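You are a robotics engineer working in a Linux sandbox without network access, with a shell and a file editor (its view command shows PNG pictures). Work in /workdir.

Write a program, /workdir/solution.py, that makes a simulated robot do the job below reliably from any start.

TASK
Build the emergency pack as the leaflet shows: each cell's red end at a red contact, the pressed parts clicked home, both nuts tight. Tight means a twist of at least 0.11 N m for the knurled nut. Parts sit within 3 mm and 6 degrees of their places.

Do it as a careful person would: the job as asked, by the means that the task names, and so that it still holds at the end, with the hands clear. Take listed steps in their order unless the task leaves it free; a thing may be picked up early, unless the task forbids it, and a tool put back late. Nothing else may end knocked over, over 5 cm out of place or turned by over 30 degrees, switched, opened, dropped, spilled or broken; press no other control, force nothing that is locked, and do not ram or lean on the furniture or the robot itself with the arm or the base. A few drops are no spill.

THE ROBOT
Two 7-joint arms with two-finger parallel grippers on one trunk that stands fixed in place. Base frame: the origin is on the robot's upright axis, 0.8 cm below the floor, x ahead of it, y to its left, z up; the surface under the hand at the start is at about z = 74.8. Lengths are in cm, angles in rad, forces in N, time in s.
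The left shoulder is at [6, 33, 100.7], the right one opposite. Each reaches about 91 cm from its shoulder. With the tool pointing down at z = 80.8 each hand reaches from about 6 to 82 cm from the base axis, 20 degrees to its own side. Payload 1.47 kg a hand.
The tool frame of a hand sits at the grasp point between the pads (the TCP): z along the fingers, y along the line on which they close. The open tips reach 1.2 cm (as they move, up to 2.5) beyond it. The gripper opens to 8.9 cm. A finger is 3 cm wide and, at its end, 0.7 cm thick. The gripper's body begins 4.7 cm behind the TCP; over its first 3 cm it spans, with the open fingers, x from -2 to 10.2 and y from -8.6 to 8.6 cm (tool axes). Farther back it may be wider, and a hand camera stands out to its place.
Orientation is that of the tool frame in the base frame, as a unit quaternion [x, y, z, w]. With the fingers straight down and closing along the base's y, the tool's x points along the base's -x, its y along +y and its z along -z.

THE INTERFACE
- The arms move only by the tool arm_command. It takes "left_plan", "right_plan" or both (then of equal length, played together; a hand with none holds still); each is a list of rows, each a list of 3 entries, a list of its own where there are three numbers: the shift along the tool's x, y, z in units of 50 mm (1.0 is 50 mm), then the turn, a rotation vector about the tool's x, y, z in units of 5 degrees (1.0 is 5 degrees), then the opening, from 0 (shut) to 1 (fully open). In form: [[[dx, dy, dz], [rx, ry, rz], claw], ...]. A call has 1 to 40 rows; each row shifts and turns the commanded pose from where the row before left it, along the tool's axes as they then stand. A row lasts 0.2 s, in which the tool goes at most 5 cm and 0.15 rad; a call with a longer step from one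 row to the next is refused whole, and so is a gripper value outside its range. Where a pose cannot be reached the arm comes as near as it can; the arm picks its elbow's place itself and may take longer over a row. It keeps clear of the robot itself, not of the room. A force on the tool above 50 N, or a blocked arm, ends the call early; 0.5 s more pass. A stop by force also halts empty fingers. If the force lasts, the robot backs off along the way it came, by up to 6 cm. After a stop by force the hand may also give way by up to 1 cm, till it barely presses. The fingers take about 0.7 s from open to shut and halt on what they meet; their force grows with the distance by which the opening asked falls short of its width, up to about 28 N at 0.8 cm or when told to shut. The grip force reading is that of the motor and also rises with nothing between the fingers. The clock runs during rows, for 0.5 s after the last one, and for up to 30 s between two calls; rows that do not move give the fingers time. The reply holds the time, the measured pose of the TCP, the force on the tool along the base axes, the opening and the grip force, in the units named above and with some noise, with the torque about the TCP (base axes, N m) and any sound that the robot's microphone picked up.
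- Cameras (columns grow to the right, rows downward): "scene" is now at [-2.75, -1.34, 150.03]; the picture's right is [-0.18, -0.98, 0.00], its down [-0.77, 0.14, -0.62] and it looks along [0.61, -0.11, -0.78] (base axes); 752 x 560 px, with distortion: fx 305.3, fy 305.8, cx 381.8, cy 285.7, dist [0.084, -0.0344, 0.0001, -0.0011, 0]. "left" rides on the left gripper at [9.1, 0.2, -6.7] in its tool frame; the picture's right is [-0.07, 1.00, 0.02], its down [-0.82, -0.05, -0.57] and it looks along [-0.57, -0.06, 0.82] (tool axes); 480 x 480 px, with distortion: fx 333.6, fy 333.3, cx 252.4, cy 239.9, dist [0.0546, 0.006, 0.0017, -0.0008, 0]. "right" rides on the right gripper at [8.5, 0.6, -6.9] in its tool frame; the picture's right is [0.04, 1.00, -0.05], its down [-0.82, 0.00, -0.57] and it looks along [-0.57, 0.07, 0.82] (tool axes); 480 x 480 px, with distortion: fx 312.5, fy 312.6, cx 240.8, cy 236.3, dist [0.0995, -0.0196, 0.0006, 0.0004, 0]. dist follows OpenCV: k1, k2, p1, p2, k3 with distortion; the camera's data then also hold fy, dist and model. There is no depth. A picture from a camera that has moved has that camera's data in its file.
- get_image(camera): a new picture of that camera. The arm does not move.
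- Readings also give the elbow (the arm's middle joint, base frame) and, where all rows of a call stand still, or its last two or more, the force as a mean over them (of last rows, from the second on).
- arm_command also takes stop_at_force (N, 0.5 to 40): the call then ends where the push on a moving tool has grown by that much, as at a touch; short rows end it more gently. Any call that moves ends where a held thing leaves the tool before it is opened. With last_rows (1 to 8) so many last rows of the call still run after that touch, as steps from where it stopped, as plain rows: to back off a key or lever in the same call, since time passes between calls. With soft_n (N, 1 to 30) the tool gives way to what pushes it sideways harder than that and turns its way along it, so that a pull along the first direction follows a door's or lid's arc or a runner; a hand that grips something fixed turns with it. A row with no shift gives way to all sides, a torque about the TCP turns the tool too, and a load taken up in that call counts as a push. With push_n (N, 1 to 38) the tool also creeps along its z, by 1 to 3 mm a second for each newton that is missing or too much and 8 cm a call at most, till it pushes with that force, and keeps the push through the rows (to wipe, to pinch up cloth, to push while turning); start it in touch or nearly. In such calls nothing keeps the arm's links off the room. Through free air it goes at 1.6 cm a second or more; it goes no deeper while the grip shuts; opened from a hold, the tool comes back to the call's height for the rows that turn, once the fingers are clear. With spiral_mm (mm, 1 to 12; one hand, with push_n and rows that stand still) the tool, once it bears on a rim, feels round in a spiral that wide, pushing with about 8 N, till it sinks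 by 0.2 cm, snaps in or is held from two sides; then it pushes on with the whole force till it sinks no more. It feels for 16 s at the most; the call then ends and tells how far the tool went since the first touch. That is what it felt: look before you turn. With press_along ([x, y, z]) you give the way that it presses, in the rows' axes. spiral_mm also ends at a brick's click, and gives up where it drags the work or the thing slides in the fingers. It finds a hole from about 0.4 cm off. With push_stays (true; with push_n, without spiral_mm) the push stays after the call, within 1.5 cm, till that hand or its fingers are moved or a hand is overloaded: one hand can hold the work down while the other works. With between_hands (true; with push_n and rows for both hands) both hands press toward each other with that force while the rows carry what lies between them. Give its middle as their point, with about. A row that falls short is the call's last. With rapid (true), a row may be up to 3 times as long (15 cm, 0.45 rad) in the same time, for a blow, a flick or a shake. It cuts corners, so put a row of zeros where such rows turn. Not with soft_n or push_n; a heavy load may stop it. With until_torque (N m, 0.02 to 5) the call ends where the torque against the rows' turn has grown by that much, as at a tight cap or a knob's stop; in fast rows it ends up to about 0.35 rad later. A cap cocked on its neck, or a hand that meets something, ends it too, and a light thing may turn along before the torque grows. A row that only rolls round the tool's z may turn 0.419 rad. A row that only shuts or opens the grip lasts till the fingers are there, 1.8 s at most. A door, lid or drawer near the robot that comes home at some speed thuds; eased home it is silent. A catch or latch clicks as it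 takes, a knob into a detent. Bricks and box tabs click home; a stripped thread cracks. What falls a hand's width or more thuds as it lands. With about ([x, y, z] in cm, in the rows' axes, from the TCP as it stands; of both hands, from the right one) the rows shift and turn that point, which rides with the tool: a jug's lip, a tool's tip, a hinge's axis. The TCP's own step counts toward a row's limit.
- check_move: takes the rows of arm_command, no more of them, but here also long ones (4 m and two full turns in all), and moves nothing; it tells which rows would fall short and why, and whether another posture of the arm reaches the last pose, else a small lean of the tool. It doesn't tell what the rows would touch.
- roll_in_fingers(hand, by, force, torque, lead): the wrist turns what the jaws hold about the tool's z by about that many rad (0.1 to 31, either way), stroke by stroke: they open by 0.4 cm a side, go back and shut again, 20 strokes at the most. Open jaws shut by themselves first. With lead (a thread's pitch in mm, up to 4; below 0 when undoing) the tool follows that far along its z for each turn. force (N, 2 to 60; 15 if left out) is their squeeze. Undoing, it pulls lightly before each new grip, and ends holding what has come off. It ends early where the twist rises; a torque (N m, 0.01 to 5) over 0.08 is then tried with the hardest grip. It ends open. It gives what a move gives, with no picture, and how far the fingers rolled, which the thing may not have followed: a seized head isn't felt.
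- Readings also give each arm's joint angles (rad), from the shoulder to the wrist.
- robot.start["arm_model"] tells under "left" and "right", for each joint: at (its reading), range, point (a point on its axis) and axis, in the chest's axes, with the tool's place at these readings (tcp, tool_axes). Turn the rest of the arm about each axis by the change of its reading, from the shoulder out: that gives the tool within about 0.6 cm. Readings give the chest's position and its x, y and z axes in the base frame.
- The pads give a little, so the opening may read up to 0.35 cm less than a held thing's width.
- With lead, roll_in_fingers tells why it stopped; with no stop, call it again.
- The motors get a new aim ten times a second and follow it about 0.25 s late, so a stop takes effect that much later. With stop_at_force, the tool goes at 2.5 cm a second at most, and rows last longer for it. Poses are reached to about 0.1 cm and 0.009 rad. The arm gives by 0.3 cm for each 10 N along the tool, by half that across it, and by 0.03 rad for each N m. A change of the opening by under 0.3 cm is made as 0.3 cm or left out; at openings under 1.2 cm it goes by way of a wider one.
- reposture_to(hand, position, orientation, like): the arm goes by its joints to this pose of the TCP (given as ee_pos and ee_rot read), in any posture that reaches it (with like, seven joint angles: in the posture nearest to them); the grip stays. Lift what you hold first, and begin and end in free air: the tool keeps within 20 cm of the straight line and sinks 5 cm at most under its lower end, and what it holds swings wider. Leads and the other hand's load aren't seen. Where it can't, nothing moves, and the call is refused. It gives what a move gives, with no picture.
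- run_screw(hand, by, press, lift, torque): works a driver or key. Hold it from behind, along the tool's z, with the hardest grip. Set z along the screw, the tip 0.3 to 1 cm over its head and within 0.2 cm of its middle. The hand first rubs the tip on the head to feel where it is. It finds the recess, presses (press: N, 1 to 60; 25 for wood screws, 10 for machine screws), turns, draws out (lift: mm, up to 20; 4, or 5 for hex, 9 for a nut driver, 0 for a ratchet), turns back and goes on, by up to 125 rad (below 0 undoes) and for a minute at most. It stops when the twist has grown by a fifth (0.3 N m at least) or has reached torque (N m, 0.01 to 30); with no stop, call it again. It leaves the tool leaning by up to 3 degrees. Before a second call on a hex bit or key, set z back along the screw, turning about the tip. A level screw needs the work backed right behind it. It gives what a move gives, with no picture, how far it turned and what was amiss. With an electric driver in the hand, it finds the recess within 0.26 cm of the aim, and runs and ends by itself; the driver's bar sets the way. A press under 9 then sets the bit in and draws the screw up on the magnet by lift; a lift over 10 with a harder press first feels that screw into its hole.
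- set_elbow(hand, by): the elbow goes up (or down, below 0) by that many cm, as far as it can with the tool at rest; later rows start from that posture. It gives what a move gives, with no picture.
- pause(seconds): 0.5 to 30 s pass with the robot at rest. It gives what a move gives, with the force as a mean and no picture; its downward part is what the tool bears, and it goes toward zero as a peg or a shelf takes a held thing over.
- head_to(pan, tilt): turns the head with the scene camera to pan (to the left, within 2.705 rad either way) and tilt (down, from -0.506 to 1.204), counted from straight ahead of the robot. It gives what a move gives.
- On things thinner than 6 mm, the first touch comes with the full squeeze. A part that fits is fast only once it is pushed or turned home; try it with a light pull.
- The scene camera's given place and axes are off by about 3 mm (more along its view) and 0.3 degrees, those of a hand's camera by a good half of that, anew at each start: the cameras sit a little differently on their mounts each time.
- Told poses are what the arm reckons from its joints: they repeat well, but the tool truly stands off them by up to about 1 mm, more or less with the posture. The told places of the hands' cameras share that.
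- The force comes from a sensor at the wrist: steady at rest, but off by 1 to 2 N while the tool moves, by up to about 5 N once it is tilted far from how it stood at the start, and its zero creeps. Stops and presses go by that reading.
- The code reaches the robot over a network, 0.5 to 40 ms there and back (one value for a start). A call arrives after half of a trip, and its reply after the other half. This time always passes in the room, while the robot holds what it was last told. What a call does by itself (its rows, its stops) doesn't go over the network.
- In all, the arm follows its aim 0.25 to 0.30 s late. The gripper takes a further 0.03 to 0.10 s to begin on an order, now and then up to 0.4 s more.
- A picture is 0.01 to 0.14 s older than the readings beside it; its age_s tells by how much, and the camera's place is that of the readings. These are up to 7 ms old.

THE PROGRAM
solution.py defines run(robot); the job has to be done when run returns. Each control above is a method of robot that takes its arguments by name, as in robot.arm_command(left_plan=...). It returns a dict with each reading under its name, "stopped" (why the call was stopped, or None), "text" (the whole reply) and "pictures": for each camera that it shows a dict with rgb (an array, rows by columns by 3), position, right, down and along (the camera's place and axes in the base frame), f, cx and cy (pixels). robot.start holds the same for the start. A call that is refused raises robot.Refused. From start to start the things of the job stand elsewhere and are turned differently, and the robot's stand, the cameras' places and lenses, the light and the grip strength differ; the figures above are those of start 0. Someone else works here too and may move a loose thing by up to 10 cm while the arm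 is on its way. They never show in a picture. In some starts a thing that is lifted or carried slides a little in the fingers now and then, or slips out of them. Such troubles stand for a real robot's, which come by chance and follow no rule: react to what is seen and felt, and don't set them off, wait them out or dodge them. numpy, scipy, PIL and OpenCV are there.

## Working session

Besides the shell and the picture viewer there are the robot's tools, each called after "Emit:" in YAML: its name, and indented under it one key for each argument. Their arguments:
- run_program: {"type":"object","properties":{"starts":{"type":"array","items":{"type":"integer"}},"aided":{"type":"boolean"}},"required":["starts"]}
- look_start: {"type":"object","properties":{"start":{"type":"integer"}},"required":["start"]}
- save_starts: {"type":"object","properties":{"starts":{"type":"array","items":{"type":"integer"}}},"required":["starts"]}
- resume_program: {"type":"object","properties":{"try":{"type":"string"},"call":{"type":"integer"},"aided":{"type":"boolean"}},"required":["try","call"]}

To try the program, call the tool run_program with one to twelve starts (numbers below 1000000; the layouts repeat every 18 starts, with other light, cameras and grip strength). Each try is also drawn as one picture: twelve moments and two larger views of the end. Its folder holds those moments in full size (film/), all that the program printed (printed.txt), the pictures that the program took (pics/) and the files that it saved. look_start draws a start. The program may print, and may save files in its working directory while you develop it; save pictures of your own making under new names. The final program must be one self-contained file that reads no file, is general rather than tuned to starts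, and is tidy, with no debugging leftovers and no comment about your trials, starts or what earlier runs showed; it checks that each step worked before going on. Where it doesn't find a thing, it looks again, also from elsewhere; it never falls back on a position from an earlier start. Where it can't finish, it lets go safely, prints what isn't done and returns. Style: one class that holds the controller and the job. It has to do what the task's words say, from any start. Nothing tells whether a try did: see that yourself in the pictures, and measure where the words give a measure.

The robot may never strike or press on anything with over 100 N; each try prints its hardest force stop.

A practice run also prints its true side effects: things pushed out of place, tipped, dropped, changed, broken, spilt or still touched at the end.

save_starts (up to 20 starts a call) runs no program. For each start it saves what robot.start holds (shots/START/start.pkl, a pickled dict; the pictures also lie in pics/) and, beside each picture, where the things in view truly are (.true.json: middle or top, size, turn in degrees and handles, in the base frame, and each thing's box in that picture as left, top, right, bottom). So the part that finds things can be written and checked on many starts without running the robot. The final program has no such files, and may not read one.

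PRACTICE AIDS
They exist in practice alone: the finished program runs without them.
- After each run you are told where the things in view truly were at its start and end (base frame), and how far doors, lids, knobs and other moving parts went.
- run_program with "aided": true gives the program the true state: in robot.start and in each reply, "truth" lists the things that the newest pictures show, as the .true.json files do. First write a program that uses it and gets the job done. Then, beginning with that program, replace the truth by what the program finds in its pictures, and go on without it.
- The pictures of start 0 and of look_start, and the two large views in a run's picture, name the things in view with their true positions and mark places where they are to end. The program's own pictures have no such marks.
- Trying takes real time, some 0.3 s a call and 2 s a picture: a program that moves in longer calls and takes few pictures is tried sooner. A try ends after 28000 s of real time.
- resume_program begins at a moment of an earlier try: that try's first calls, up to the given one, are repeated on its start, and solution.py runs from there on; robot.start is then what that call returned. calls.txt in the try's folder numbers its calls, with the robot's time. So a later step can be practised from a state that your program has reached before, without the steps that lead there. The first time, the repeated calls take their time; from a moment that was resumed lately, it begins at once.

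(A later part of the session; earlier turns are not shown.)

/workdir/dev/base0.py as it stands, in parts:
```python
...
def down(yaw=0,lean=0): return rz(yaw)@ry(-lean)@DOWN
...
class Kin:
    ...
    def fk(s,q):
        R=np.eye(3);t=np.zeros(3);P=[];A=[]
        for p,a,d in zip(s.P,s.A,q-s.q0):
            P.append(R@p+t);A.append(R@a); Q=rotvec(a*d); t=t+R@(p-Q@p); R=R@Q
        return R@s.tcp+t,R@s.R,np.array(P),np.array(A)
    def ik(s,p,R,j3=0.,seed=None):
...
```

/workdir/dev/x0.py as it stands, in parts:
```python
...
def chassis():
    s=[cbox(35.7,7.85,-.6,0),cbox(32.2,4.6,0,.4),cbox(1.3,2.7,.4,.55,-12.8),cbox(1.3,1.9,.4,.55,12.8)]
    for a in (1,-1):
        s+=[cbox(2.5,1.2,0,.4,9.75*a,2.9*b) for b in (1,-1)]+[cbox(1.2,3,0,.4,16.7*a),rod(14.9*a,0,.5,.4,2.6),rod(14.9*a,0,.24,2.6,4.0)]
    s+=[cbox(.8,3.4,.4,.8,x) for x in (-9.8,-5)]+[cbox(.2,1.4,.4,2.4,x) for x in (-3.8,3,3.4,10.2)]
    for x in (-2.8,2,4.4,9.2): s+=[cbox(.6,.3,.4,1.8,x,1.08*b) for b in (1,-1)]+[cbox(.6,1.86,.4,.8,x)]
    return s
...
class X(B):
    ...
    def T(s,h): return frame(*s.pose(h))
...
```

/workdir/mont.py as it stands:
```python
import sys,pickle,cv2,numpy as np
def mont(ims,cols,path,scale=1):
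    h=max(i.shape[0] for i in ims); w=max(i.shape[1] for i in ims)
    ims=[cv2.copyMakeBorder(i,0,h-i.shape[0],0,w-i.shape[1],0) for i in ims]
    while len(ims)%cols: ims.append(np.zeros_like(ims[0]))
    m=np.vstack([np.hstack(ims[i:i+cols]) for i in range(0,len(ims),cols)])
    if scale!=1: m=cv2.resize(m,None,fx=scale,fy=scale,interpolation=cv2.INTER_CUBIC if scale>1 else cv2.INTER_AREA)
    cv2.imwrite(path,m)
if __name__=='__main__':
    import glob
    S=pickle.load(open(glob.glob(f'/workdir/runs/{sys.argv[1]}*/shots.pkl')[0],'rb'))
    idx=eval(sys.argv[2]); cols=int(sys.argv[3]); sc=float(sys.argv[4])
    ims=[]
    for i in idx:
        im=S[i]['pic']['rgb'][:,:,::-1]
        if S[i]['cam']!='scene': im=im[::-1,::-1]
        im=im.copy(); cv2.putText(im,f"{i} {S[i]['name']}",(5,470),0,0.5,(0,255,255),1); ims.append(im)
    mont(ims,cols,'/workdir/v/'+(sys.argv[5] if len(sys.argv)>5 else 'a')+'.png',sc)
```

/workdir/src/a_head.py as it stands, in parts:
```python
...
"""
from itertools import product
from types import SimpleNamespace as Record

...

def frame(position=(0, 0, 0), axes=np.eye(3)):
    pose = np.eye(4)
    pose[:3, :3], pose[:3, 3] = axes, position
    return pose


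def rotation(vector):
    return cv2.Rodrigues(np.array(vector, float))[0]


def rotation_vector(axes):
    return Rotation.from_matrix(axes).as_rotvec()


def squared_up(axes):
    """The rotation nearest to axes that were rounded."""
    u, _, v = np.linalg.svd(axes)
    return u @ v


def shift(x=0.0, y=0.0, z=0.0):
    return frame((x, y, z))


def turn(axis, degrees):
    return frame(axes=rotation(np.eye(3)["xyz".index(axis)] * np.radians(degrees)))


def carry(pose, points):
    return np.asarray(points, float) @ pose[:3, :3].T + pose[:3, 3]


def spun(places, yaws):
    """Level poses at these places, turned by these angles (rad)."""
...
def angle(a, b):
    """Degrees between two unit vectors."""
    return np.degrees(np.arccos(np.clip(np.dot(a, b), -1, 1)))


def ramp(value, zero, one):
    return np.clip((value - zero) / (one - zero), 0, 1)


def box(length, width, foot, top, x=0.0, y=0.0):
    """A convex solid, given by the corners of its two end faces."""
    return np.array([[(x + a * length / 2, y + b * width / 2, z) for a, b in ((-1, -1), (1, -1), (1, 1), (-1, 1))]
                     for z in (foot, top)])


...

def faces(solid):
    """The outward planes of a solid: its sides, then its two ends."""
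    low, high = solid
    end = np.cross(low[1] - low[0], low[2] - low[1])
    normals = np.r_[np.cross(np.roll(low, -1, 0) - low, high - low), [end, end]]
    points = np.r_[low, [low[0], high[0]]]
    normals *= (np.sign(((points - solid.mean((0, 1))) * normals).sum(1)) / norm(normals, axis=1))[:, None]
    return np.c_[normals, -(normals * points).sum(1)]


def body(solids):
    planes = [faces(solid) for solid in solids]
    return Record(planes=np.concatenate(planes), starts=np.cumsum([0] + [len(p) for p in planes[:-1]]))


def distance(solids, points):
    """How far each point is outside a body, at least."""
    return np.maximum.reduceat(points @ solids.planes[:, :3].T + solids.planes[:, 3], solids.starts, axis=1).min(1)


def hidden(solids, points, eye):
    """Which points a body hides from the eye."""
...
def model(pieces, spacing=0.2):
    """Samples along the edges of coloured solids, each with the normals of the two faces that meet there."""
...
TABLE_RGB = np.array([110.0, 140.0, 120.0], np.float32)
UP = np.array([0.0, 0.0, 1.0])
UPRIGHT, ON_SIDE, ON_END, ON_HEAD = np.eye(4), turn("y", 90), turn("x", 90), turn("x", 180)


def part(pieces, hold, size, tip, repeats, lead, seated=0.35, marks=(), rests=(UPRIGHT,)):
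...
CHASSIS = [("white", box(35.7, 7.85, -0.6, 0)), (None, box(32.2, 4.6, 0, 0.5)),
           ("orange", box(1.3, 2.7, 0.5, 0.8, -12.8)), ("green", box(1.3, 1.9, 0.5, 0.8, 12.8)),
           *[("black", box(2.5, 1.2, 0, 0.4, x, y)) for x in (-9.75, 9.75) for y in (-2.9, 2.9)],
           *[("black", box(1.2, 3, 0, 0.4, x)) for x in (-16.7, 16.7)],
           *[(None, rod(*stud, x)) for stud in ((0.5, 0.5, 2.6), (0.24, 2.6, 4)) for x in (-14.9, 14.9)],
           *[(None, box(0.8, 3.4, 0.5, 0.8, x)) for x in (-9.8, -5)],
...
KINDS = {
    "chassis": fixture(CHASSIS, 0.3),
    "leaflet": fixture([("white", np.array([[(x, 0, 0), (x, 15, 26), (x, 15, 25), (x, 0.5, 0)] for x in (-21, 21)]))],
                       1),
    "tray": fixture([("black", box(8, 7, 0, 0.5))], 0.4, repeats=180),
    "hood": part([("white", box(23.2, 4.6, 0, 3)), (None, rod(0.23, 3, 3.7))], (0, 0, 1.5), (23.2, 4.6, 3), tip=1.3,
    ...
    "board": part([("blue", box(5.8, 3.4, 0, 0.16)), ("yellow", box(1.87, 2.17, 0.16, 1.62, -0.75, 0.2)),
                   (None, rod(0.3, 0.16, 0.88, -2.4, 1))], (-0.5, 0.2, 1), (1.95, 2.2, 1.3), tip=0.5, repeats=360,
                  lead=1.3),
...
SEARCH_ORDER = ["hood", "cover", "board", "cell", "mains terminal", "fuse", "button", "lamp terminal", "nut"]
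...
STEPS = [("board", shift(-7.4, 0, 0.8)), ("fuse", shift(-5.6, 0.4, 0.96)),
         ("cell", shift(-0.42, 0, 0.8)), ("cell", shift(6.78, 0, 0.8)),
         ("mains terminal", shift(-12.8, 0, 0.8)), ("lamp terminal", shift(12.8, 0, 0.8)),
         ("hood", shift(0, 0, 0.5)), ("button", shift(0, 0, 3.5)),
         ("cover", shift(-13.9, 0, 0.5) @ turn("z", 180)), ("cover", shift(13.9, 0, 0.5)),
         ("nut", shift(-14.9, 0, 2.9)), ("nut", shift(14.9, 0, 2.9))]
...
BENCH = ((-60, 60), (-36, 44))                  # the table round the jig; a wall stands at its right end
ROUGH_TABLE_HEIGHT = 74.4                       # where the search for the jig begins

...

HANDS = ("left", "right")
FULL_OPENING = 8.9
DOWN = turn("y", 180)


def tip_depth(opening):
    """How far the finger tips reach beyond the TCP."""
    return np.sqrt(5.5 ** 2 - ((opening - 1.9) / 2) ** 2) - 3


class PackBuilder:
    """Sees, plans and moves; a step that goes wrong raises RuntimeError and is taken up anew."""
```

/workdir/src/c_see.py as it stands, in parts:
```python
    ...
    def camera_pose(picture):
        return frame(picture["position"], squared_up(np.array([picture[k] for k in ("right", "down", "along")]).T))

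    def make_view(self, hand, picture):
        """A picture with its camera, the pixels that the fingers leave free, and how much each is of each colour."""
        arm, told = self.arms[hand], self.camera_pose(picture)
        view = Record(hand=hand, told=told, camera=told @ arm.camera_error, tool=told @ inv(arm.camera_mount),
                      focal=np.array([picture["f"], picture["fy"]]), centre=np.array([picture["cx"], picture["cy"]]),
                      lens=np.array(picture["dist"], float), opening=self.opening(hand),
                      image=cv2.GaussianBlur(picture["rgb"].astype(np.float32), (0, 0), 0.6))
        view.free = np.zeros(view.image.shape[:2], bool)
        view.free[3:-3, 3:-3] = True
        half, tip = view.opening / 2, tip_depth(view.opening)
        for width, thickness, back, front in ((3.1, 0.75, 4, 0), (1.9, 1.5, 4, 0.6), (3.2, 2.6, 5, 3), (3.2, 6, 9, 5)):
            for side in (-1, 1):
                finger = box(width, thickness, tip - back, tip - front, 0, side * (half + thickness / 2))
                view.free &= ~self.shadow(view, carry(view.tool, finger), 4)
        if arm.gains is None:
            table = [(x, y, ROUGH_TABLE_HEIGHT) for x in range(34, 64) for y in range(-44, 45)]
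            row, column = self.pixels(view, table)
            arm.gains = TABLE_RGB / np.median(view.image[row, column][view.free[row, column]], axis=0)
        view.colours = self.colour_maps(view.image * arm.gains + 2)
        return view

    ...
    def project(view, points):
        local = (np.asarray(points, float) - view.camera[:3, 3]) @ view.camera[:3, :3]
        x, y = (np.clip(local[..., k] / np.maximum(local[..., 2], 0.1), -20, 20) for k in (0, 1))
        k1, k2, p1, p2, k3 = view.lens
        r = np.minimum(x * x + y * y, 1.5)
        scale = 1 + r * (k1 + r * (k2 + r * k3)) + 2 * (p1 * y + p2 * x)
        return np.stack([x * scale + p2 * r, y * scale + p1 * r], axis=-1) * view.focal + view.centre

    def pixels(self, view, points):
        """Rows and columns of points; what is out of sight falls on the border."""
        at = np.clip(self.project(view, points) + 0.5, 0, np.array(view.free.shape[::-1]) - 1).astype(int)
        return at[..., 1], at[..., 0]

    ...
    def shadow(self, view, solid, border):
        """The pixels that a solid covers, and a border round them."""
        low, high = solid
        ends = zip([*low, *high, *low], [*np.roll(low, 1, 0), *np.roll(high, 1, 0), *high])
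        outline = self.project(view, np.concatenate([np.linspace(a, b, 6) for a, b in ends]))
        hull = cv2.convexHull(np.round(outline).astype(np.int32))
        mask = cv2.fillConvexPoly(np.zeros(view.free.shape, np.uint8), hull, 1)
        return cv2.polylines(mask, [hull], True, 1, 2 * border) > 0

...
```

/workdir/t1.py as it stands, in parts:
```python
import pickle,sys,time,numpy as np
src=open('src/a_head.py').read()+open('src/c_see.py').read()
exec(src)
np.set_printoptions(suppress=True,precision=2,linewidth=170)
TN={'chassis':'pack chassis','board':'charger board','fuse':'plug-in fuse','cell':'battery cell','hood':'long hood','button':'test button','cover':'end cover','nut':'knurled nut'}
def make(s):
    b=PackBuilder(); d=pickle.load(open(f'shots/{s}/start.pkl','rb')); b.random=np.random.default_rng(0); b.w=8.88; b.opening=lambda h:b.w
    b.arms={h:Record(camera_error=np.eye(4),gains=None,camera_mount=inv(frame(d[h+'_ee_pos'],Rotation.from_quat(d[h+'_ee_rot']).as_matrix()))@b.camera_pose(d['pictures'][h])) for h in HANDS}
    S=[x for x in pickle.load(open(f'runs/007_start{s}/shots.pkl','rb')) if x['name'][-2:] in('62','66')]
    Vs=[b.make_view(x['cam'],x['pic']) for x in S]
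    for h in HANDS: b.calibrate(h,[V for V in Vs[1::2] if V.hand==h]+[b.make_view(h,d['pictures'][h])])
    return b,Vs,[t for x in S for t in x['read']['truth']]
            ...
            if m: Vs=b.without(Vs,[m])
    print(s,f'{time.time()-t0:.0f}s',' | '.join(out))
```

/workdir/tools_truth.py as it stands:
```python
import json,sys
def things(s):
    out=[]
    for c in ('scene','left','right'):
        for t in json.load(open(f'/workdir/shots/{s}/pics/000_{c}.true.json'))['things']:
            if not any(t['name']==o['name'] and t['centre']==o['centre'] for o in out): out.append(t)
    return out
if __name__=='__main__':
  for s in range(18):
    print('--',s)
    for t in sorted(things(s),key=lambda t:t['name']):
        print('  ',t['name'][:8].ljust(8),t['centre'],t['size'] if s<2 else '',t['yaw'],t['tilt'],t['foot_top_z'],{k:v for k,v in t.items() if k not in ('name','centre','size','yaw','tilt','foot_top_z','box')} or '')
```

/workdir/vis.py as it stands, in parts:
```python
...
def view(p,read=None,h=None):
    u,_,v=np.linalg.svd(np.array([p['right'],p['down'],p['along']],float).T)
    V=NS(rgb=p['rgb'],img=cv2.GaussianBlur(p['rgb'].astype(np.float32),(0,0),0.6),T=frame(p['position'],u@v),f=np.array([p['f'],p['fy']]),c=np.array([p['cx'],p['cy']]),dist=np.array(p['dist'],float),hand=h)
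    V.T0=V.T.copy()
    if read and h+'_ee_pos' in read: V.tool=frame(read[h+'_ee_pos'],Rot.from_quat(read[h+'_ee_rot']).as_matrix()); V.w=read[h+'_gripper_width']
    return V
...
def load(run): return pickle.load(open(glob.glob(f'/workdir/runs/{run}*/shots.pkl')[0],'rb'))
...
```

```bash
cd /workdir && python3 - <<'EOF'
import re
s=open('src/a_head.py').read()
s=s.replace("from itertools import product\n","from functools import cache\nfrom itertools import product\n")
s=s.replace("(-0.5, 0.2, 1), (1.95, 2.2, 1.3)","(-0.3, 0.2, 1), (1.95, 2.2, 1.3)")
i=s.index("HANDS = ")
s=s[:i]+'''HANDS = ("left", "right")
FULL_OPENING = 8.9
DOWN = turn("y", 180)
HOVER = 5                                       # how high over a grip the hand stops to look
TUCKED = (0, 0, 1.9, 0, 1.24)                   # joints 2 to 6 with the hand drawn in and high
PARKED = {"left": shift(40, 38, 106) @ turn("z", 120) @ DOWN, "right": shift(40, -29, 106) @ turn("z", -120) @ DOWN}
SURVEY_LINES = (("right", -30), ("left", 38), ("left", 3))
PALM = [box(6.2, 9, -12, -4.3), box(10.8, 9, -14, -7.4), box(9, 6, -11, -4.3, 6.5)]    # body, its back, the camera


def tip_depth(opening):
    """How far the finger tips reach beyond the TCP."""
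    return np.sqrt(5.5 ** 2 - ((opening - 1.9) / 2) ** 2) - 3


def fingers(opening):
    """Pads, ribs and knuckles in the frame of the tool."""
    tip = tip_depth(opening)
    return [box(width, thickness, tip - back, tip - front, 0, side * (opening + thickness) / 2) for side in (-1, 1)
            for width, thickness, back, front in ((3.1, 0.75, 4, 0), (1.9, 1.5, 4, 0.6), (3.2, 2.6, 5, 3), (3.2, 6, 9, 5))]


@cache
def hand_points(opening):
    return np.r_[wire(fingers(opening), 0.5), wire(PALM, 1.5)]


class PackBuilder:
    """Sees, plans and moves; a step that goes wrong raises RuntimeError and is taken up anew."""

'''
s=s.replace('''def faces(solid):''','''def wire(solids, spacing):
    """Points along all edges of these solids."""
    ends = [pair for low, high in solids
            for pair in zip([*low, *high, *low], [*np.roll(low, 1, 0), *np.roll(high, 1, 0), *high])]
    return np.concatenate([np.linspace(a, b, int(norm(b - a) / spacing) + 1, endpoint=False) for a, b in ends])


def faces(solid):''')
s=s.replace('''def ramp(value''','''def gap(a, b, point=(0, 0, 0)):
    """How far two poses are apart at one of their points, and by how many degrees."""
    return norm(carry(a, point) - carry(b, point)), np.degrees(norm(rotation_vector(a[:3, :3].T @ b[:3, :3])))


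def levelled(pose, pivot):
    """The pose turned about one of its points so that its steepest axis stands upright."""
    steepest = pose[:3, abs(pose[2, :3]).argmax()]
    across = np.cross(steepest * np.sign(steepest[2]), UP)
    axes = rotation(across * np.arcsin(norm(across)) / (norm(across) + 1e-12)) @ pose[:3, :3]
    return frame(carry(pose, pivot), axes) @ frame(-pivot)


def ramp(value''')
s=s.replace("UP = np.array([0.0, 0.0, 1.0])\n","")
s=s.replace("def frame(position","UP = np.array([0.0, 0.0, 1.0])\n\n\ndef frame(position")
s=s.replace('''ROUGH_TABLE_HEIGHT = 74.4 ''','''ROOM = [box(200, 200, -9, -0.7), box(20, 200, -9, 99, 69), box(200, 20, -9, 99, 0, 54), box(40, 200, -9, 22, -84)]
LEAFLET_ROOM = np.array([[(x, -2, -1), (x, 14.5, 27.5), (x, 17, 27.5), (x, 23, -1)] for x in (-22.5, 22.5)])
ROUGH_TABLE_HEIGHT = 74.4 ''')
open('src/a_head.py','w').write(s)

s=open('src/c_see.py').read()
i=s.index("        half, tip = view.opening / 2"); j=s.index("        if arm.gains is None")
s=s[:i]+'''        for finger in fingers(view.opening):
            view.free &= ~self.shadow(view, carry(view.tool, finger), 4)
'''+s[j:]
i=s.index("        low, high = solid\n        ends = zip"); j=s.index("        mask = cv2.fillConvexPoly")
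s=s[:i]+'''        hull = cv2.convexHull(np.round(self.project(view, wire([solid], 1))).astype(np.int32))
'''+s[j:]
open('src/c_see.py','w').write(s)
EOF
cat > src/b_move.py <<'EOF'
    def __init__(self, robot):
        self.robot, self.readings = robot, dict(robot.start)
        self.random = np.random.default_rng(0)
        self.arms = {hand: self.make_arm(hand) for hand in HANDS}
        self.table = ROUGH_TABLE_HEIGHT
        self.chassis = self.leaflet = self.tray = None
        self.loose, self.mounted = [], []
        self.clicks = 0

    def make_arm(self, hand):
        start, told = self.robot.start, self.robot.start["arm_model"][hand]
        chest = frame(start["chest position"], squared_up(np.transpose(start["chest axes"])))
        axes = np.array(told["axis"]) @ chest[:3, :3].T
        return Record(angles=np.array(told["at"]), limits=np.transpose(told["range"]), points=carry(chest, told["point"]),
                      axes=axes / norm(axes, axis=1)[:, None],
                      tool=chest @ frame(told["tcp"], squared_up(np.transpose(told["tool_axes"]))),
                      camera_mount=inv(self.pose(hand)) @ self.camera_pose(start["pictures"][hand]),
                      camera_error=np.eye(4), gains=None, aim=self.pose(hand), claw=1.0, load=None)

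    def pose(self, hand):
        return frame(self.readings[f"{hand}_ee_pos"], Rotation.from_quat(self.readings[f"{hand}_ee_rot"]).as_matrix())

    def opening(self, hand):
        return self.readings[f"{hand}_gripper_width"]

    def force(self, hand):
        return np.array(self.readings[f"{hand}_wrist_force"])

    def joints(self, hand):
        return np.array(self.readings[f"{hand}_joint angles"])

    # ------------------------------------------------------------------------------------------------ reach and room

    def forward(self, hand, posture):
        """The tool's pose in a posture, and a point on the axis of each joint with its direction."""
        arm, moved, points, axes = self.arms[hand], np.eye(4), [], []
        for point, axis, change in zip(arm.points, arm.axes, posture - arm.angles):
            points.append(carry(moved, point))
            axes.append(moved[:3, :3] @ axis)
            spin = rotation(axis * change)
            moved = moved @ frame(point - spin @ point, spin)
        return moved @ arm.tool, np.array(points), np.array(axes)

    def outward(self, hand, pose):
        """The level line from the shoulder to a pose."""
        return (pose[:3, 3] - self.arms[hand].points[0]) * [1, 1, 0]

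    def posture(self, hand, pose, seed=None):
        """Joint angles that reach a pose with the elbow on top, or None."""
        arm, (x, y, _), free = self.arms[hand], self.outward(hand, pose @ shift(z=-24)), [0, 1, 3, 4, 5, 6]
        if not 20 < np.hypot(x, y) < 75:
            return None
        if seed is None:
            seed = np.array([np.arctan2(y, x) * arm.axes[0, 2], 0.5, 0, 1.8, 0, 1.3, 0])
            tool, _, axes = self.forward(hand, seed)
            seed[6] = np.arctan2(np.cross(tool[:3, 1], pose[:3, 1]) @ axes[6], tool[:3, 1] @ pose[:3, 1])
        posture = seed.copy()
        for _ in range(50):
            tool, points, axes = self.forward(hand, posture)
            miss = np.r_[pose[:3, 3] - tool[:3, 3], 30 * rotation_vector(pose[:3, :3] @ tool[:3, :3].T)]
            if norm(miss) < 0.02:
                posture = (posture + np.pi) % (2 * np.pi) - np.pi
                return posture if np.min([posture - arm.limits[0], arm.limits[1] - posture]) > 0.17 else None
            effect = np.c_[np.cross(axes, tool[:3, 3] - points), 30 * axes][free]
            step = np.linalg.solve(effect @ effect.T + (0.5 + norm(miss)) * np.eye(6), effect @ miss)
            posture[free] += step * min(1, 0.5 / abs(step).max())
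            posture[3] = np.clip(posture[3], ELBOW_LEAST, 2.9)
        return None

    def pack_pieces(self):
        return CHASSIS + [(colour, carry(seat, solid)) for name, seat in self.mounted
                          for colour, solid in KINDS[name].model.pieces]

    def obstacles(self, apart_from=None, pack=True, table=True):
        things = [thing for thing in (*self.loose, self.tray) if thing and thing is not apart_from]
        solids = [carry(thing.pose, solid) for thing in things for _, solid in KINDS[thing.name].model.pieces]
        fixed = ROOM[0 if table else 1:] + [solid for _, solid in self.pack_pieces() if pack]
        return body([*solids, *(carry(self.chassis, solid) for solid in fixed), carry(self.leaflet, LEAFLET_ROOM)])

    def clearance(self, hand, posture, points, obstacles):
        """The room left round the arm and round these points of the tool's frame."""
        tool, joints, _ = self.forward(hand, posture)
        links = np.array([joints[3], (joints[3] + joints[5]) / 2, joints[5], carry(tool, (0, 0, -24)), joints[6]])
        return min(distance(obstacles, carry(tool, points)).min(), (distance(obstacles, links) - (10, 7, 7, 6, 5)).min())
EOF
python3 - <<'EOF'
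import pickle,sys
sys.path.insert(0,'/workdir/dev')
from base0 import *
np.set_printoptions(suppress=True,precision=2)
d=pickle.load(open('/workdir/shots/3/start.pkl','rb')); K=Kin(d,'left')
for p,R in (((40,33,106),down(0)),((46,33,98),down(0)),((54,33,92),down(0)),((40,33,78),down(0)),((60,33,78),down(0)),((74,33,78),down(0)),((77,33,78),down(0)),((78.3,33,78),down(0)),((85,33,78),down(0,.6)),((91,33,78),down(0,.9)),((56,33,78),down(0,1.08)),((66,33,108),down(0,.6))):
    q,n=K.ik(np.array(p,float),R); print(p,q,round(n,3),K.fk(q)[2][3],K.fk(q)[2][5])
EOF
```

```text
(40, 33, 106) [-0.   -0.47  0.    2.22 -0.    1.39 -3.14] 0.001 [ -2.68  33.   129.15] [ 32.41  33.   130.68]
(46, 33, 98) [-0.   -0.24  0.    2.26 -0.    1.13 -3.14] 0.005 [  4.14  33.   130.39] [ 38.4   33.   122.68]
(54, 33, 92) [-0.    0.08  0.    2.08 -0.    0.98 -3.14] 0.006 [ 13.69  33.   129.45] [ 46.4   33.   116.68]
(40, 33, 78) [-0.   -0.03  0.    2.72 -0.    0.45 -3.14] 0.005 [ 10.48  33.   130.12] [ 32.4   33.   102.68]
(60, 33, 78) [-0.    0.49  0.    1.95 -0.    0.7  -3.14] 0.0 [ 24.51  33.   124.02] [ 52.41  33.   102.68]
(74, 33, 78) [-0.    0.95  0.    1.15 -0.    1.04 -3.14] 0.008 [ 32.95  33.   113.38] [ 66.4   33.   102.68]
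(77, 33, 78) [-0.    1.13  0.    0.83 -0.    1.18 -3.14] 0.009 [ 34.76  33.   108.46] [ 69.4   33.   102.68]
(78.3, 33, 78) [-0.    1.28  0.    0.55 -0.    1.31 -3.14] 0.004 [ 35.61  33.   103.97] [ 70.7   33.   102.68]
(85, 33, 78) [-0.    1.04  0.    1.25 -0.    0.25 -3.14] 0.0 [ 33.98  33.   110.91] [64.8  33.01 94.08]
(91, 33, 78) [-0.    1.3   0.    0.96 -0.   -0.02 -3.14] 0.001 [ 35.67  33.01 103.36] [66.95 33.01 87.39]
(56, 33, 78) [-0.    0.77  0.    2.58  0.   -1.29  3.14] 0.001 [ 30.2   33.   118.05] [30.65 33.   82.94]
(66, 33, 108) [-0.   -0.    0.    1.97 -0.    0.58 -3.14] 0.0 [ 11.18  33.   130.  ] [ 45.8   33.   124.08]
```

```bash
cd /workdir && sed -i 's/np.clip(posture\[3\], ELBOW_LEAST, 2.9)/np.clip(posture[3], 0.7, 2.95)/' src/b_move.py && sed -i 's/^TUCKED = (0, 0, 1.9, 0, 1.24)      /TUCKED = (-0.1, 0, 2.25, 0, 1)     /' src/a_head.py && cat >> src/b_move.py <<'EOF'

    # -------------------------------------------------------------------------------------------------------- moving

    def order(self, hand, aim, control, /, **arguments):
        """Calls a control that takes the hand to its aim; returns why it stopped short, if it did."""
        arm = self.arms[hand]
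        try:
            reply = control(**arguments)
        except self.robot.Refused as refusal:
            raise RuntimeError(f"a move was refused: {refusal}") from None
        self.readings.update(reply)
        self.clicks += any(line.startswith("heard") and "snap" in line for line in reply["text"].splitlines())
        arm.aim = self.pose(hand) if reply["stopped"] or aim is None else aim
        if arm.load and self.opening(hand) < 0.6:
            arm.load = None
            raise RuntimeError("it slipped out of the fingers")
        return reply["stopped"]

    def play(self, hand, aim, step, still, **options):
        """Rows along the straight line to the aim, then some that stand still."""
        arm = self.arms[hand]
        way, twist = carry(inv(arm.aim), aim[:3, 3]), rotation_vector(arm.aim[:3, :3].T @ aim[:3, :3])
        count = min(int(max(norm(way) / step, norm(twist) / 0.1)) + 1, 40 - still)
        rows = [[(way @ rotation(twist * k / count) / count / 5).tolist(), (np.degrees(twist) / count / 5).tolist(),
                 arm.claw] for k in range(count)] + [[[0, 0, 0], [0, 0, 0], arm.claw]] * still
        return self.order(hand, aim, self.robot.arm_command, **{f"{hand}_plan": rows}, **options)

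    def glide(self, hand, aim, step=2.0, still=0):
        if stopped := self.play(hand, aim, step, still):
            raise RuntimeError(stopped)

    def feel(self, hand, aim, step=0.1, force=3):
        """Moves gently toward the aim; tells whether something was touched on the way."""
        arm = self.arms[hand]
        way = aim[:3, 3] - arm.aim[:3, 3]
        touched = self.play(hand, aim, step, 0, stop_at_force=force)
        arm.aim = frame(way * ((arm.aim[:3, 3] - aim[:3, 3]) @ way) / (way @ way + 1e-9)) @ aim
        return bool(touched)

    def set_fingers(self, hand, opening):
        self.arms[hand].claw = min(float(opening) / FULL_OPENING, 1.0)
        self.glide(hand, self.arms[hand].aim, still=1)

    def swing(self, hand, posture):
        """Goes by the joints to a posture, in legs that stay close to a straight line."""
        here = self.joints(hand)
        for leg in np.linspace(here, posture, int(abs(posture - here)[:6].max() / 1.1) + 2)[1:]:
            aim = self.forward(hand, leg)[0]
            if stopped := self.order(hand, aim, self.robot.reposture_to, hand=hand, position=aim[:3, 3].tolist(),
                                     orientation=Rotation.from_matrix(aim[:3, :3]).as_quat().tolist(), like=leg.tolist()):
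                raise RuntimeError(stopped)

    def route(self, hand, goal):
        """Postures for a clear way from above the hand to above the goal."""
        arm, obstacles = self.arms[hand], self.obstacles(self.arms[hand].load and self.arms[hand].load.thing)
        points = hand_points(round(self.opening(hand), 1))[::3]
        if arm.load:
            points = np.r_[points, carry(inv(arm.load.grip), KINDS[arm.load.thing.name].model.points[:200])]
        for height, tuck in product((8, 12, 18, 28), (False, True)):
            ends = []
            for pose, seed in ((arm.aim, self.joints(hand)), (goal, None)):
                rise, out = max(self.table + height - pose[2, 3], 0), self.outward(hand, pose)
                ends.append(self.posture(hand, frame(rise * (UP - out / 300)) @ pose, seed))
            if any(end is None for end in ends):
                continue
            stations = [ends[0], *(np.r_[end[0], TUCKED, end[6]] for end in ends if tuck), ends[1]]
            way = [posture for a, b in zip(stations, stations[1:])
                   for posture in np.linspace(a, b, int(abs(b - a) @ (20, 20, 10, 15, 8, 8, 4)) + 2)]
            least = min(1.0, *(self.clearance(hand, end, points, obstacles) - 0.1 for end in ends)) if height > 8 else 1
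            if all(self.clearance(hand, posture, points, obstacles) > least for posture in way):
                return stations
        raise RuntimeError("there is no clear way for the arm")

    def travel(self, hand, goal):
        """Takes one hand to a pose in free air, after the other has made room."""
        other, = set(HANDS) - {hand}
        if goal is not PARKED[hand] and gap(self.arms[other].aim, PARKED[other])[0] > 3:
            self.travel(other, PARKED[other])
        if self.leaflet is None:
            self.swing(hand, self.posture(hand, goal))
        elif np.greater(gap(self.arms[hand].aim, goal), (3, 10)).any():
            first, *stations = self.route(hand, goal)
            self.glide(hand, self.forward(hand, first)[0])
            for posture in stations:
                self.swing(hand, posture)
        self.glide(hand, goal, still=2)

EOF
cat > src/d_plan.py <<'EOF'
    # ------------------------------------------------------------------------------------------------------ planning

    def stance(self, hand, tool, width, gape, obstacles):
        """The posture for a grip of that width, if the hand can come down there with its fingers that much wider."""
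        posture = self.posture(hand, tool)
        if posture is None or self.posture(hand, shift(z=HOVER + 1) @ tool, posture) is None:
            return None
        points = np.r_[hand_points(round(width + gape, 1)), hand_points(round(width + 0.5, 1))]
        return posture if self.clearance(hand, posture, points, obstacles) > 0.15 else None

    def plan_mounting(self, thing, seat):
        """How one hand can take a thing from above straight to its seat, or None."""
        kind, plans = KINDS[thing.name], []
        if angle(thing.pose[:3, 2], UP) > 2:
            return None
        width, goal = kind.size[1], self.chassis @ seat
        around_thing, around_seat = self.obstacles(thing), self.obstacles(thing, pack=False)
        for hand, side in product(HANDS, (0, 180)):
            grip = shift(*kind.hold[:2], kind.tip + tip_depth(width)) @ turn("z", side) @ DOWN
            end = self.stance(hand, goal @ grip, width, 1, around_seat)
            for spin, gape in product(range(0, 360, kind.repeats or 30) if end is not None else (), GAPES):
                source = thing.pose @ turn("z", spin)
                start = self.stance(hand, source @ grip, width, gape, around_thing)
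                if start is not None:
                    cost = (abs(start - end).max() + 3 * min(abs(start - self.joints(hand)).max(), 0.7) - 3 * gape
                            + 0.15 * norm(self.outward(hand, goal)))
                    plans.append(Record(thing=thing, hand=hand, source=source, grip=grip, width=width, gape=gape,
                                        seat=seat, cost=cost))
        return min(plans, key=lambda plan: plan.cost, default=None)

    def grips(self, thing):
        """Ways to hold a thing to carry it or to tip it a quarter turn toward upright, the best first.

        Each has the frame of the thing's middle with y along the jaws, the tool's lean in it and the turn to give it.
        """
        kind, grips = KINDS[thing.name], []
        source, across = levelled(thing.pose, kind.hold), np.linspace(-1.5, 1.5, 61)
        for spin in range(0, 360, 30 if kind.repeats == 0 and abs(source[2, 2]) > 0.5 else 90):
            x, y = source[:2, abs(source[2, :3]).argmin()]
            middle = spun([carry(source, kind.hold)], np.arctan2(y, x) + np.radians(spin))[0]
            local = inv(middle) @ source
            width = abs(local[1, :3]) @ kind.size
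            for lean, roll, floor in product(LEANS, (0, -90, 90), (0.12, 0.4, 0.8, 1.1)):
                gain = (turn("y", roll) @ local)[2, 2] - local[2, 2]
                if width > 7 or abs(lean + TIPPING * roll) > 63 or (roll and gain < 0.5):
                    continue
                depth = np.full(len(across), 0.6)
                for tilt in (0, TIPPING * roll):
                    height = -carry(turn("y", tilt) @ local, kind.model.points)[:, 2].min()
                    sine, _, cosine = -(turn("y", lean + tilt) @ DOWN)[2, :3]
                    depth = np.minimum(depth, (height - floor - 1.55 * abs(sine) + across * sine) / cosine)
                firmness = np.minimum(depth, 1.55 - abs(across)) - 0.01 * abs(across)
                best = firmness.argmax()
                if firmness[best] > -0.1:
                    tool = turn("y", lean) @ DOWN @ shift(-across[best], 0, depth[best] - tip_depth(width))
                    grips += [Record(thing=thing, source=source, local=local, grip=inv(local) @ tool, width=width,
                                     gape=gape, roll=roll, seat=None,
                                     cost=abs(lean) / 100 - firmness[best] - 2 * gain - 0.4 * gape + 0.1 * floor)
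                              for gape in GAPES]
        return grips

    def free_spots(self, thing, seat):
        """Places on the table with room round them and in straight reach of a hand that also reaches the seat."""
        hand = min(HANDS, key=lambda hand: norm(self.outward(hand, self.chassis @ seat)))
        spots = carry(self.chassis, list(product(range(-30, 31, 3), range(-28, -5, 3), [0])))
        spots[:, 2] = self.table
        room = distance(self.obstacles(thing, table=False), spots + 0.3 * UP) - KINDS[thing.name].size.min() / 2
        reach = norm((spots - self.arms[hand].points[0])[:, :2], axis=1)
        cost = norm(spots[:, :2] - (46, 0), axis=1) - 5 * np.minimum(room, 6) + self.random.uniform(0, 4, len(spots))
        return [spots[k] for k in np.argsort(cost) if room[k] > 2.5 and 38 < reach[k] < 67]

    def plan_moving(self, thing, seat):
        """How a hand can put a thing on a free spot, tipping it toward upright on the way if it can, or None."""
        kind, obstacles, spots = KINDS[thing.name], self.obstacles(thing), self.free_spots(thing, seat)[:25]
        plans = [Record(**vars(grip), hand=hand) for grip in self.grips(thing) for hand in HANDS]
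        for plan in plans:
            apart, turned = gap(self.arms[plan.hand].aim, shift(z=HOVER) @ plan.source @ plan.grip)
            plan.cost += 0.1 * (apart > 3 or turned > 8) + 0.001 * norm(self.outward(plan.hand, plan.source))
        for plan in sorted(plans, key=lambda plan: plan.cost):
            if distance(kind.model.body, carry(plan.grip, hand_points(round(plan.width + plan.gape, 1)))).min() < 0.1:
                continue
            start = self.stance(plan.hand, plan.source @ plan.grip, plan.width, plan.gape, obstacles)
            for spot in spots if start is not None else ():
                options = []
                for yaw in range(0, 360, 30):
                    goal, result = (self.resting(kind, frame(spot) @ turn("z", yaw) @ turn("y", tilt) @ plan.local)
                                    for tilt in (TIPPING * plan.roll, plan.roll))
                    if distance(obstacles, carry(shift(z=0.3) @ goal, kind.model.points)).min() > 0.3:
                        end = self.stance(plan.hand, goal @ plan.grip, plan.width, 1.6, obstacles)
                        options += [] if end is None else [(norm(end - start), goal, result)]
                if options:
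                    _, plan.goal, plan.result = min(options, key=lambda option: option[0])
                    return plan
        return None

    def resting(self, kind, pose):
        return shift(z=self.table - carry(pose, kind.model.points)[:, 2].min()) @ pose

EOF
python3 - <<'EOF'
s=open('/workdir/src/a_head.py').read()
s=s.replace('TUCKED = ','''GAPES = (1.8, 0.8)                              # how much wider than a part the fingers come down
LEANS = (0, 10, -10, 22, -22, 34, -34, 48, -48, 62, -62)    # degrees
TIPPING = 0.8                                   # the share of a quarter turn after which a part falls the rest
TUCKED = ''')
open('/workdir/src/a_head.py','w').write(s)
EOF
cat > dv.py <<'EOF'
import pickle,sys,time,glob,json,numpy as np
exec(''.join(open(f).read() for f in sorted(glob.glob('/workdir/src/[a-z]_*.py'))))
from mont import mont
np.set_printoptions(suppress=True,precision=2,linewidth=170)
TN={'chassis':'pack chassis','board':'charger board','fuse':'plug-in fuse','cell':'battery cell','hood':'long hood','button':'test button','cover':'end cover','nut':'knurled nut'}
NT={v:k for k,v in TN.items()}
def builder(s): return PackBuilder(Record(start=pickle.load(open(f'/workdir/shots/{s}/start.pkl','rb'))))
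def desc(T):
    ax=T[:2,0] if abs(T[2,0])<.7 else T[:2,2]
    return f"({T[0,3]:.2f},{T[1,3]:.2f},{T[2,3]:.2f} yaw {np.degrees(np.arctan2(ax[1],ax[0])):.1f} tilt {angle(T[:3,2],UP):.0f})"
def overlay(b,V,items,sc=2,crop=None):
    im=cv2.resize((255*(V.image[:,:,::-1]/255)**0.75).astype(np.uint8),None,fx=sc,fy=sc,interpolation=cv2.INTER_CUBIC)
    for shape,pose in items:
        eye=carry(inv(pose),V.camera[:3,3]); a,c=(((eye-shape.points)*n).sum(1)>0 for n in shape.normals)
        i=np.flatnonzero(((a!=c)|(a&shape.sharp))&V.free[b.pixels(V,carry(pose,shape.points))]); i=i[~hidden(shape.body,shape.points[i],eye)]
        for u in b.project(V,carry(pose,shape.points[i])): cv2.circle(im,tuple(np.round(((u+.5)*sc-.5)*16).astype(int)),12,(0,255,255),-1,cv2.LINE_AA,4)
    if crop:
        u=b.project(V,carry(items[0][1],items[0][0].points.mean(0)))*sc; im=cv2.getRectSubPix(im,(crop,crop),(float(int(u[0])),float(int(u[1]))))
    return im
EOF
cat > t2.py <<'EOF'
from dv import *
from tools_truth import things
def world(s):
    b=builder(s); T=things(s)
    for t in things(s+18):
        if not any(t['name']==o['name'] and norm(np.subtract(t['centre'],o['centre'])[:2])<.5 for o in T): T.append(t)
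    if s<12:
        for x in pickle.load(open(f'runs/007_start{s}/shots.pkl','rb')):
            for t in x['read']['truth']:
                if not any(t['name']==o['name'] and norm(np.subtract(t['centre'],o['centre'])[:2])<1.5 for o in T): T.append(t)
    c=[t for t in T if t['name']=='pack chassis'][0]; b.table=c['foot_top_z'][0]-.6; b.chassis=shift(*c['centre'][:2],b.table+.6)@turn('z',c['yaw'])
    for t in T:
        n=NT.get(t['name'],t['name']); P=shift(*t['centre'][:2],b.table)@turn('z',t['yaw'])
        if n=='leaflet': b.leaflet=P@shift(0,-9.5,0)
        elif n in SEARCH_ORDER:
            if n=='fuse': P=b.resting(KINDS[n],P@ON_SIDE@shift(z=-.75))
            b.loose.append(Record(name=n,pose=P))
    return b
if __name__=='__main__':
  for s in eval(sys.argv[1]):
    b=world(s); out=[]; t0=time.time()
    def put(h,P):
        q=b.posture(h,P); b.arms[h].aim=P; b.readings[h+'_joint angles']=q; return q
    for h in HANDS: out.append(f"{b.clearance(h,put(h,PARKED[h]),hand_points(8.9),b.obstacles()):.1f}")
    def go(h,P):
        try: st=b.route(h,P); r=f"{b.forward(h,st[-1])[0][2,3]-b.table:.0f}"+'t'*(len(st)>2)
        except RuntimeError: r='NOWAY'
        put(h,P); return r
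    for name,seat in STEPS:
        c=[t for t in b.loose if t.name==name]
        if not c: continue
        th=min(c,key=lambda t:(inv(b.chassis)@t.pose)[0,3]); o=name[:4]+':'
        for k in range(4):
            p=b.plan_mounting(th,seat) or b.plan_moving(th,seat)
            if p is None: o+='FAIL'+desc(th.pose); break
            put(*[(h,PARKED[h]) for h in HANDS if h!=p.hand][0]); b.readings[p.hand+'_gripper_width']=p.width+p.gape
            r1=go(p.hand,shift(z=HOVER)@p.source@p.grip); b.arms[p.hand].load=p
            r2=go(p.hand,shift(z=HOVER)@(p.goal if p.seat is None else b.chassis@seat)@p.grip); b.arms[p.hand].load=None
            o+=p.hand[0].upper()+('n' if p.gape<1 else '')+(f'[{r1},{r2}]' if 't' in r1+r2 or 'N' in r1+r2 or max(int(r1),int(r2))>13 else '')
            if p.seat is not None: break
            o+=f"({angle((p.source@p.grip)[:3,2],-UP):.0f}>{angle((p.goal@p.grip)[:3,2],-UP):.0f})"; th.pose=p.result
        b.loose=[t for t in b.loose if t is not th]; b.mounted.append((name,seat))
        if len(o)>6: out.append(o)
    print(s,f'{time.time()-t0:.0f}s',' '.join(out),flush=True)
EOF
export OMP_NUM_THREADS=1; (python3 t2.py "range(9)" > /tmp/a.txt 2>&1 & python3 t2.py "range(9,18)" > /tmp/b.txt 2>&1; wait; cat /tmp/a.txt /tmp/b.txt)
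```

```text
0 3s 12.7 20.8 fuse:R[8,8t](10>62)L
1 4s 24.8 5.5 fuse:L[8,8t](10>62)L[8t,10] cell:FAIL(90.70,31.20,73.40 yaw 33.0 tilt 0) main:R(10>10)L lamp:R(22>22)R cove:R(0>0)L
2 6s 26.0 4.2 fuse:L[8,8t](10>62)L[8t,10] cell:L(0>0)L main:FAIL(88.20,36.70,74.20 yaw -34.0 tilt 0) lamp:R(0>0)R cove:L[8,9t]
3 6s 26.5 10.9 boar:L[8,8t](48>48)L fuse:L[8,8t](10>62)L cell:L[8,8t](62>62)L[8t,9] cell:L[8,9t] main:R(0>0)L lamp:L(0>0)R butt:R(0>0)L nut:L(22>22)L
4 4s 17.4 16.7 fuse:L[8,8t](10>62)L[8t,10] lamp:R(10>10)R hood:FAIL(75.20,1.80,73.50 yaw 95.0 tilt 0)
5 11s 16.4 13.9 fuse:R[8,8t](10>62)R[8t,10] lamp:FAIL(82.90,-23.00,74.70 yaw -63.0 tilt 0) hood:FAIL(70.60,11.20,74.70 yaw -92.0 tilt 0) butt:L(22>22)R cove:R(0>0)R(0>0)R(0>0)R(0>0) nut:R(22>22)L nut:R[8,8t](10>10)R
6 7s 22.9 13.6 fuse:L[8,8t](10>62)L[8t,10] cell:L(10>10)L main:FAIL(85.10,39.80,74.80 yaw -75.0 tilt 0) hood:FAIL(75.60,14.20,74.80 yaw -86.0 tilt 0) cove:R(10>10)L nut:R[8,8t](0>0)L
7 4s 16.4 19.2 fuse:R[8,8t](10>62)L hood:Ln
8 5s 17.3 15.4 fuse:L[8,8t](10>62)L[8t,10] cell:L(22>22)R cell:L(0>0)R lamp:Rn hood:L[8,8t](10>10)L butt:R(10>10)R cove:L[8,9t] nut:R[8,8t](0>0)L
9 4s 26.1 4.5 fuse:R[8,8t](22>22)R(10>62)L main:R(0>0)L lamp:L(22>22)R nut:R(0>0)L
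10 5s 22.3 16.7 boar:R[8,8t](0>0)L fuse:R(0>0)L[8,8t](10>62)L[8t,10] cell:L[8t,8t](22>22)L lamp:R(10>10)R hood:L(10>10)L nut:R(22>22)L
11 5s 21.3 16.9 fuse:R[8,8t](10>62)L main:FAIL(91.80,-18.80,73.90 yaw 164.0 tilt 0) lamp:L(0>0)R cove:R(0>0)L nut:R(0>0)L
Traceback (most recent call last):
  File "/workdir/t2.py", line 24, in <module>
    for h in HANDS: out.append(f"{b.clearance(h,put(h,PARKED[h]),hand_points(8.9),b.obstacles()):.1f}")
                                                                                  ~~~~~~~~~~~^^
  File "<string>", line 354, in obstacles
  File "<string>", line 54, in carry
TypeError: 'NoneType' object is not subscriptable
```

```bash
cd /workdir && cat > t3.py <<'EOF'
from t2 import *
for s,name in ((1,'cell'),(2,'mains terminal'),(4,'hood'),(5,'lamp terminal'),(5,'hood'),(6,'mains terminal'),(6,'hood'),(11,'mains terminal')):
    b=world(s); th=max([t for t in b.loose if t.name==name],key=lambda t:t.pose[0,3]); ob=b.obstacles(th)
    print('--',s,name,desc(th.pose),'in leaflet',desc(inv(b.leaflet)@th.pose),'chassis',desc(b.chassis), 'spots',len(b.free_spots(th,[q for n,q in STEPS if n==name][0])))
    seen=set()
    for g in b.grips(th):
        T=g.source@g.grip; key=tuple(T[:3,:3].round(2).ravel())
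        if key in seen: continue
        seen.add(key)
        for h in HANDS:
            q=b.posture(h,T); how='plain'
            for k in range(8):
                if q is not None: break
                x,y,_=b.outward(h,T); q=b.posture(h,T,np.array([np.arctan2(y,x)*b.arms[h].axes[0,2],1.1,0,1,*b.random.uniform((-2,0,-3),(2,1.2,3))])); how='seeded'
            if q is not None and (name!='hood' or angle(T[:3,2],-UP)<25): print('  ',h,how,'lean',round(angle(T[:3,2],-UP)),'top' if T[2,0]>0 else 'under',q,'up',b.posture(h,shift(z=6)@T,q) is not None,'clear %.2f'%b.clearance(h,q,hand_points(round(g.width+.8,1)),ob),'own %.2f'%distance(KINDS[name].model.body,carry(g.grip,hand_points(round(g.width+.8,1)))).min())
EOF
python3 t3.py
```

```text
-- 1 cell (90.70,31.20,73.40 yaw 33.0 tilt 0) in leaflet (-28.64,1.69,0.00 yaw 134.0 tilt 0) chassis (62.90,4.00,74.00 yaw -95.0 tilt 0) spots 101
   left plain lean 62 under [ 0.12  1.37  0.    0.77 -1.51  0.6  -1.27] up True clear -4.01 own 0.40
   left plain lean 62 top [ 0.12  1.37  0.    0.77 -1.51  0.6   1.87] up True clear -2.56 own 0.40
-- 2 mains terminal (88.20,36.70,74.20 yaw -34.0 tilt 0) in leaflet (-27.20,8.70,0.00 yaw 56.0 tilt 0) chassis (61.40,9.70,74.80 yaw -91.0 tilt 0) spots 86
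   left plain lean 48 under [-0.13  1.24  0.    0.9   1.08  0.59  1.61] up True clear -2.26 own 0.40
   left plain lean 62 under [-0.16  1.22  0.    1.    1.59  0.65  1.13] up True clear -3.99 own 0.40
   left plain lean 48 top [-0.13  1.24  0.    0.9   1.08  0.59 -1.53] up True clear -0.82 own 0.40
   left plain lean 62 top [-0.16  1.22  0.    0.99  1.59  0.65 -2.01] up True clear -0.19 own 0.40
-- 4 hood (75.20,1.80,73.50 yaw 95.0 tilt 0) in leaflet (-3.66,-6.98,0.00 yaw -179.0 tilt 0) chassis (60.70,-1.70,74.10 yaw -90.0 tilt 0) spots 72
-- 5 lamp terminal (82.90,-23.00,74.70 yaw -63.0 tilt 0) in leaflet (17.97,-0.78,0.00 yaw 29.0 tilt 0) chassis (62.20,-4.40,75.30 yaw -95.0 tilt 0) spots 74
   right plain lean 22 under [0.1  1.11 0.   0.99 0.21 0.69 2.63] up True clear -2.30 own 0.40
   right plain lean 34 under [0.12 1.   0.   1.28 0.6  0.35 2.28] up True clear -2.24 own 0.40
   right plain lean 48 under [0.15 0.98 0.   1.33 1.51 0.24 1.41] up True clear -2.26 own 0.40
   right plain lean 62 under [0.09 0.97 0.   1.39 2.22 0.42 0.69] up True clear -3.99 own 0.40
   right plain lean 22 top [ 0.1   1.11  0.    0.99  0.21  0.69 -0.51] up True clear -2.91 own 0.40
   right plain lean 34 top [ 0.12  1.    0.    1.28  0.6   0.35 -0.86] up True clear -2.24 own 0.40
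   right plain lean 48 top [ 0.15  0.98  0.    1.33  1.51  0.24 -1.73] up True clear -1.69 own 0.40
   right plain lean 62 top [ 0.09  0.97  0.    1.39  2.22  0.42 -2.45] up True clear -1.39 own 0.40
-- 5 hood (70.60,11.20,74.70 yaw -92.0 tilt 0) in leaflet (-15.78,-14.27,0.00 yaw -0.0 tilt 0) chassis (62.20,-4.40,75.30 yaw -95.0 tilt 0) spots 65
   left plain lean 0 under [0.33 0.96 0.   1.13 0.   1.04 1.86] up True clear -0.14 own 0.40
   left plain lean 10 top [ 0.38  1.04  0.    0.99 -0.18  1.18  1.99] up True clear -0.15 own 0.40
   left plain lean 10 under [0.27 0.92 0.   1.23 0.21 0.96 1.69] up True clear -0.15 own 0.40
   left plain lean 22 under [0.21 0.91 0.   1.29 0.48 0.94 1.47] up True clear -0.14 own 0.40
   left plain lean 0 under [ 0.33  0.96  0.    1.14  0.    1.04 -1.28] up True clear -0.14 own 0.40
   left plain lean 10 top [ 0.27  0.92  0.    1.23  0.21  0.96 -1.45] up True clear -0.15 own 0.40
   left plain lean 10 under [ 0.38  1.04  0.    0.99 -0.18  1.18 -1.15] up True clear -0.15 own 0.40
   left plain lean 22 top [ 0.21  0.91  0.    1.29  0.48  0.93 -1.68] up True clear -0.14 own 0.40
   left seeded lean 22 under [ 0.45  1.21  0.    0.7  -0.35  1.4  -1.06] up False clear -0.14 own 0.40
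-- 6 mains terminal (85.10,39.80,74.80 yaw -75.0 tilt 0) in leaflet (-27.40,4.35,0.00 yaw 13.0 tilt 0) chassis (63.30,4.90,75.40 yaw -87.0 tilt 0) spots 80
   left plain lean 34 under [-0.08  1.06  0.    1.2  -0.33  0.31 -2.68] up True clear -2.32 own 0.40
   left plain lean 48 under [-0.15  1.06  0.    1.24 -1.41  0.08 -1.66] up True clear -2.26 own 0.40
   left plain lean 62 under [ 0.04  1.18  0.    1.39  0.53 -0.55  2.82] up True clear -3.99 own 0.40
   left plain lean 22 top [-0.07  1.21  0.    0.81 -0.11  0.74  0.25] up True clear -2.37 own 0.40
   left plain lean 34 top [-0.08  1.06  0.    1.2  -0.33  0.31  0.47] up True clear -2.32 own 0.40
   left plain lean 48 top [-0.15  1.06  0.    1.24 -1.41  0.08  1.48] up True clear -2.13 own 0.40
   left plain lean 62 top [ 0.04  1.18  0.    1.39  0.53 -0.55 -0.32] up True clear -1.61 own 0.40
-- 6 hood (75.60,14.20,74.80 yaw -86.0 tilt 0) in leaflet (-2.14,-6.03,0.00 yaw 2.0 tilt 0) chassis (63.30,4.90,75.40 yaw -87.0 tilt 0) spots 73
   left plain lean 10 under [0.21 1.12 0.   0.86 0.19 1.11 1.77] up True clear -0.61 own 0.40
   left plain lean 22 under [0.15 1.07 0.   1.   0.44 1.03 1.57] up True clear -0.89 own 0.40
   left plain lean 10 top [ 0.21  1.12  0.    0.86  0.19  1.11 -1.37] up True clear -0.61 own 0.40
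   left plain lean 22 top [ 0.15  1.07  0.    1.    0.44  1.03 -1.57] up True clear -0.89 own 0.40
-- 11 mains terminal (91.80,-18.80,73.90 yaw 164.0 tilt 0) in leaflet (25.37,6.93,0.00 yaw -112.0 tilt 0) chassis (65.70,4.20,74.50 yaw -85.0 tilt 0) spots 103
```

```bash
cd /workdir && python3 mont.py 007_start5 "[5,8,2]" 3 1 a && python3 mont.py 007_start11 "[5,8,2]" 3 1 b && python3 - <<'EOF'
import cv2,numpy as np,pickle
from mont import mont
S=pickle.load(open('runs/007_start1/shots.pkl','rb')); S2=pickle.load(open('runs/007_start2/shots.pkl','rb')); S6=pickle.load(open('runs/007_start6/shots.pkl','rb'))
r=np.hstack([x[5]['pic']['rgb'][::-1,::-1,::-1] for x in (S,S2,S6)])
cv2.imwrite('v/a.png',np.vstack([cv2.imread('v/a.png')[120:],cv2.imread('v/b.png')[120:],r[120:]]))
from tools_truth import things
print([t for t in things(5) if t['name']=='leaflet'])
EOF
```

```text
[]
```

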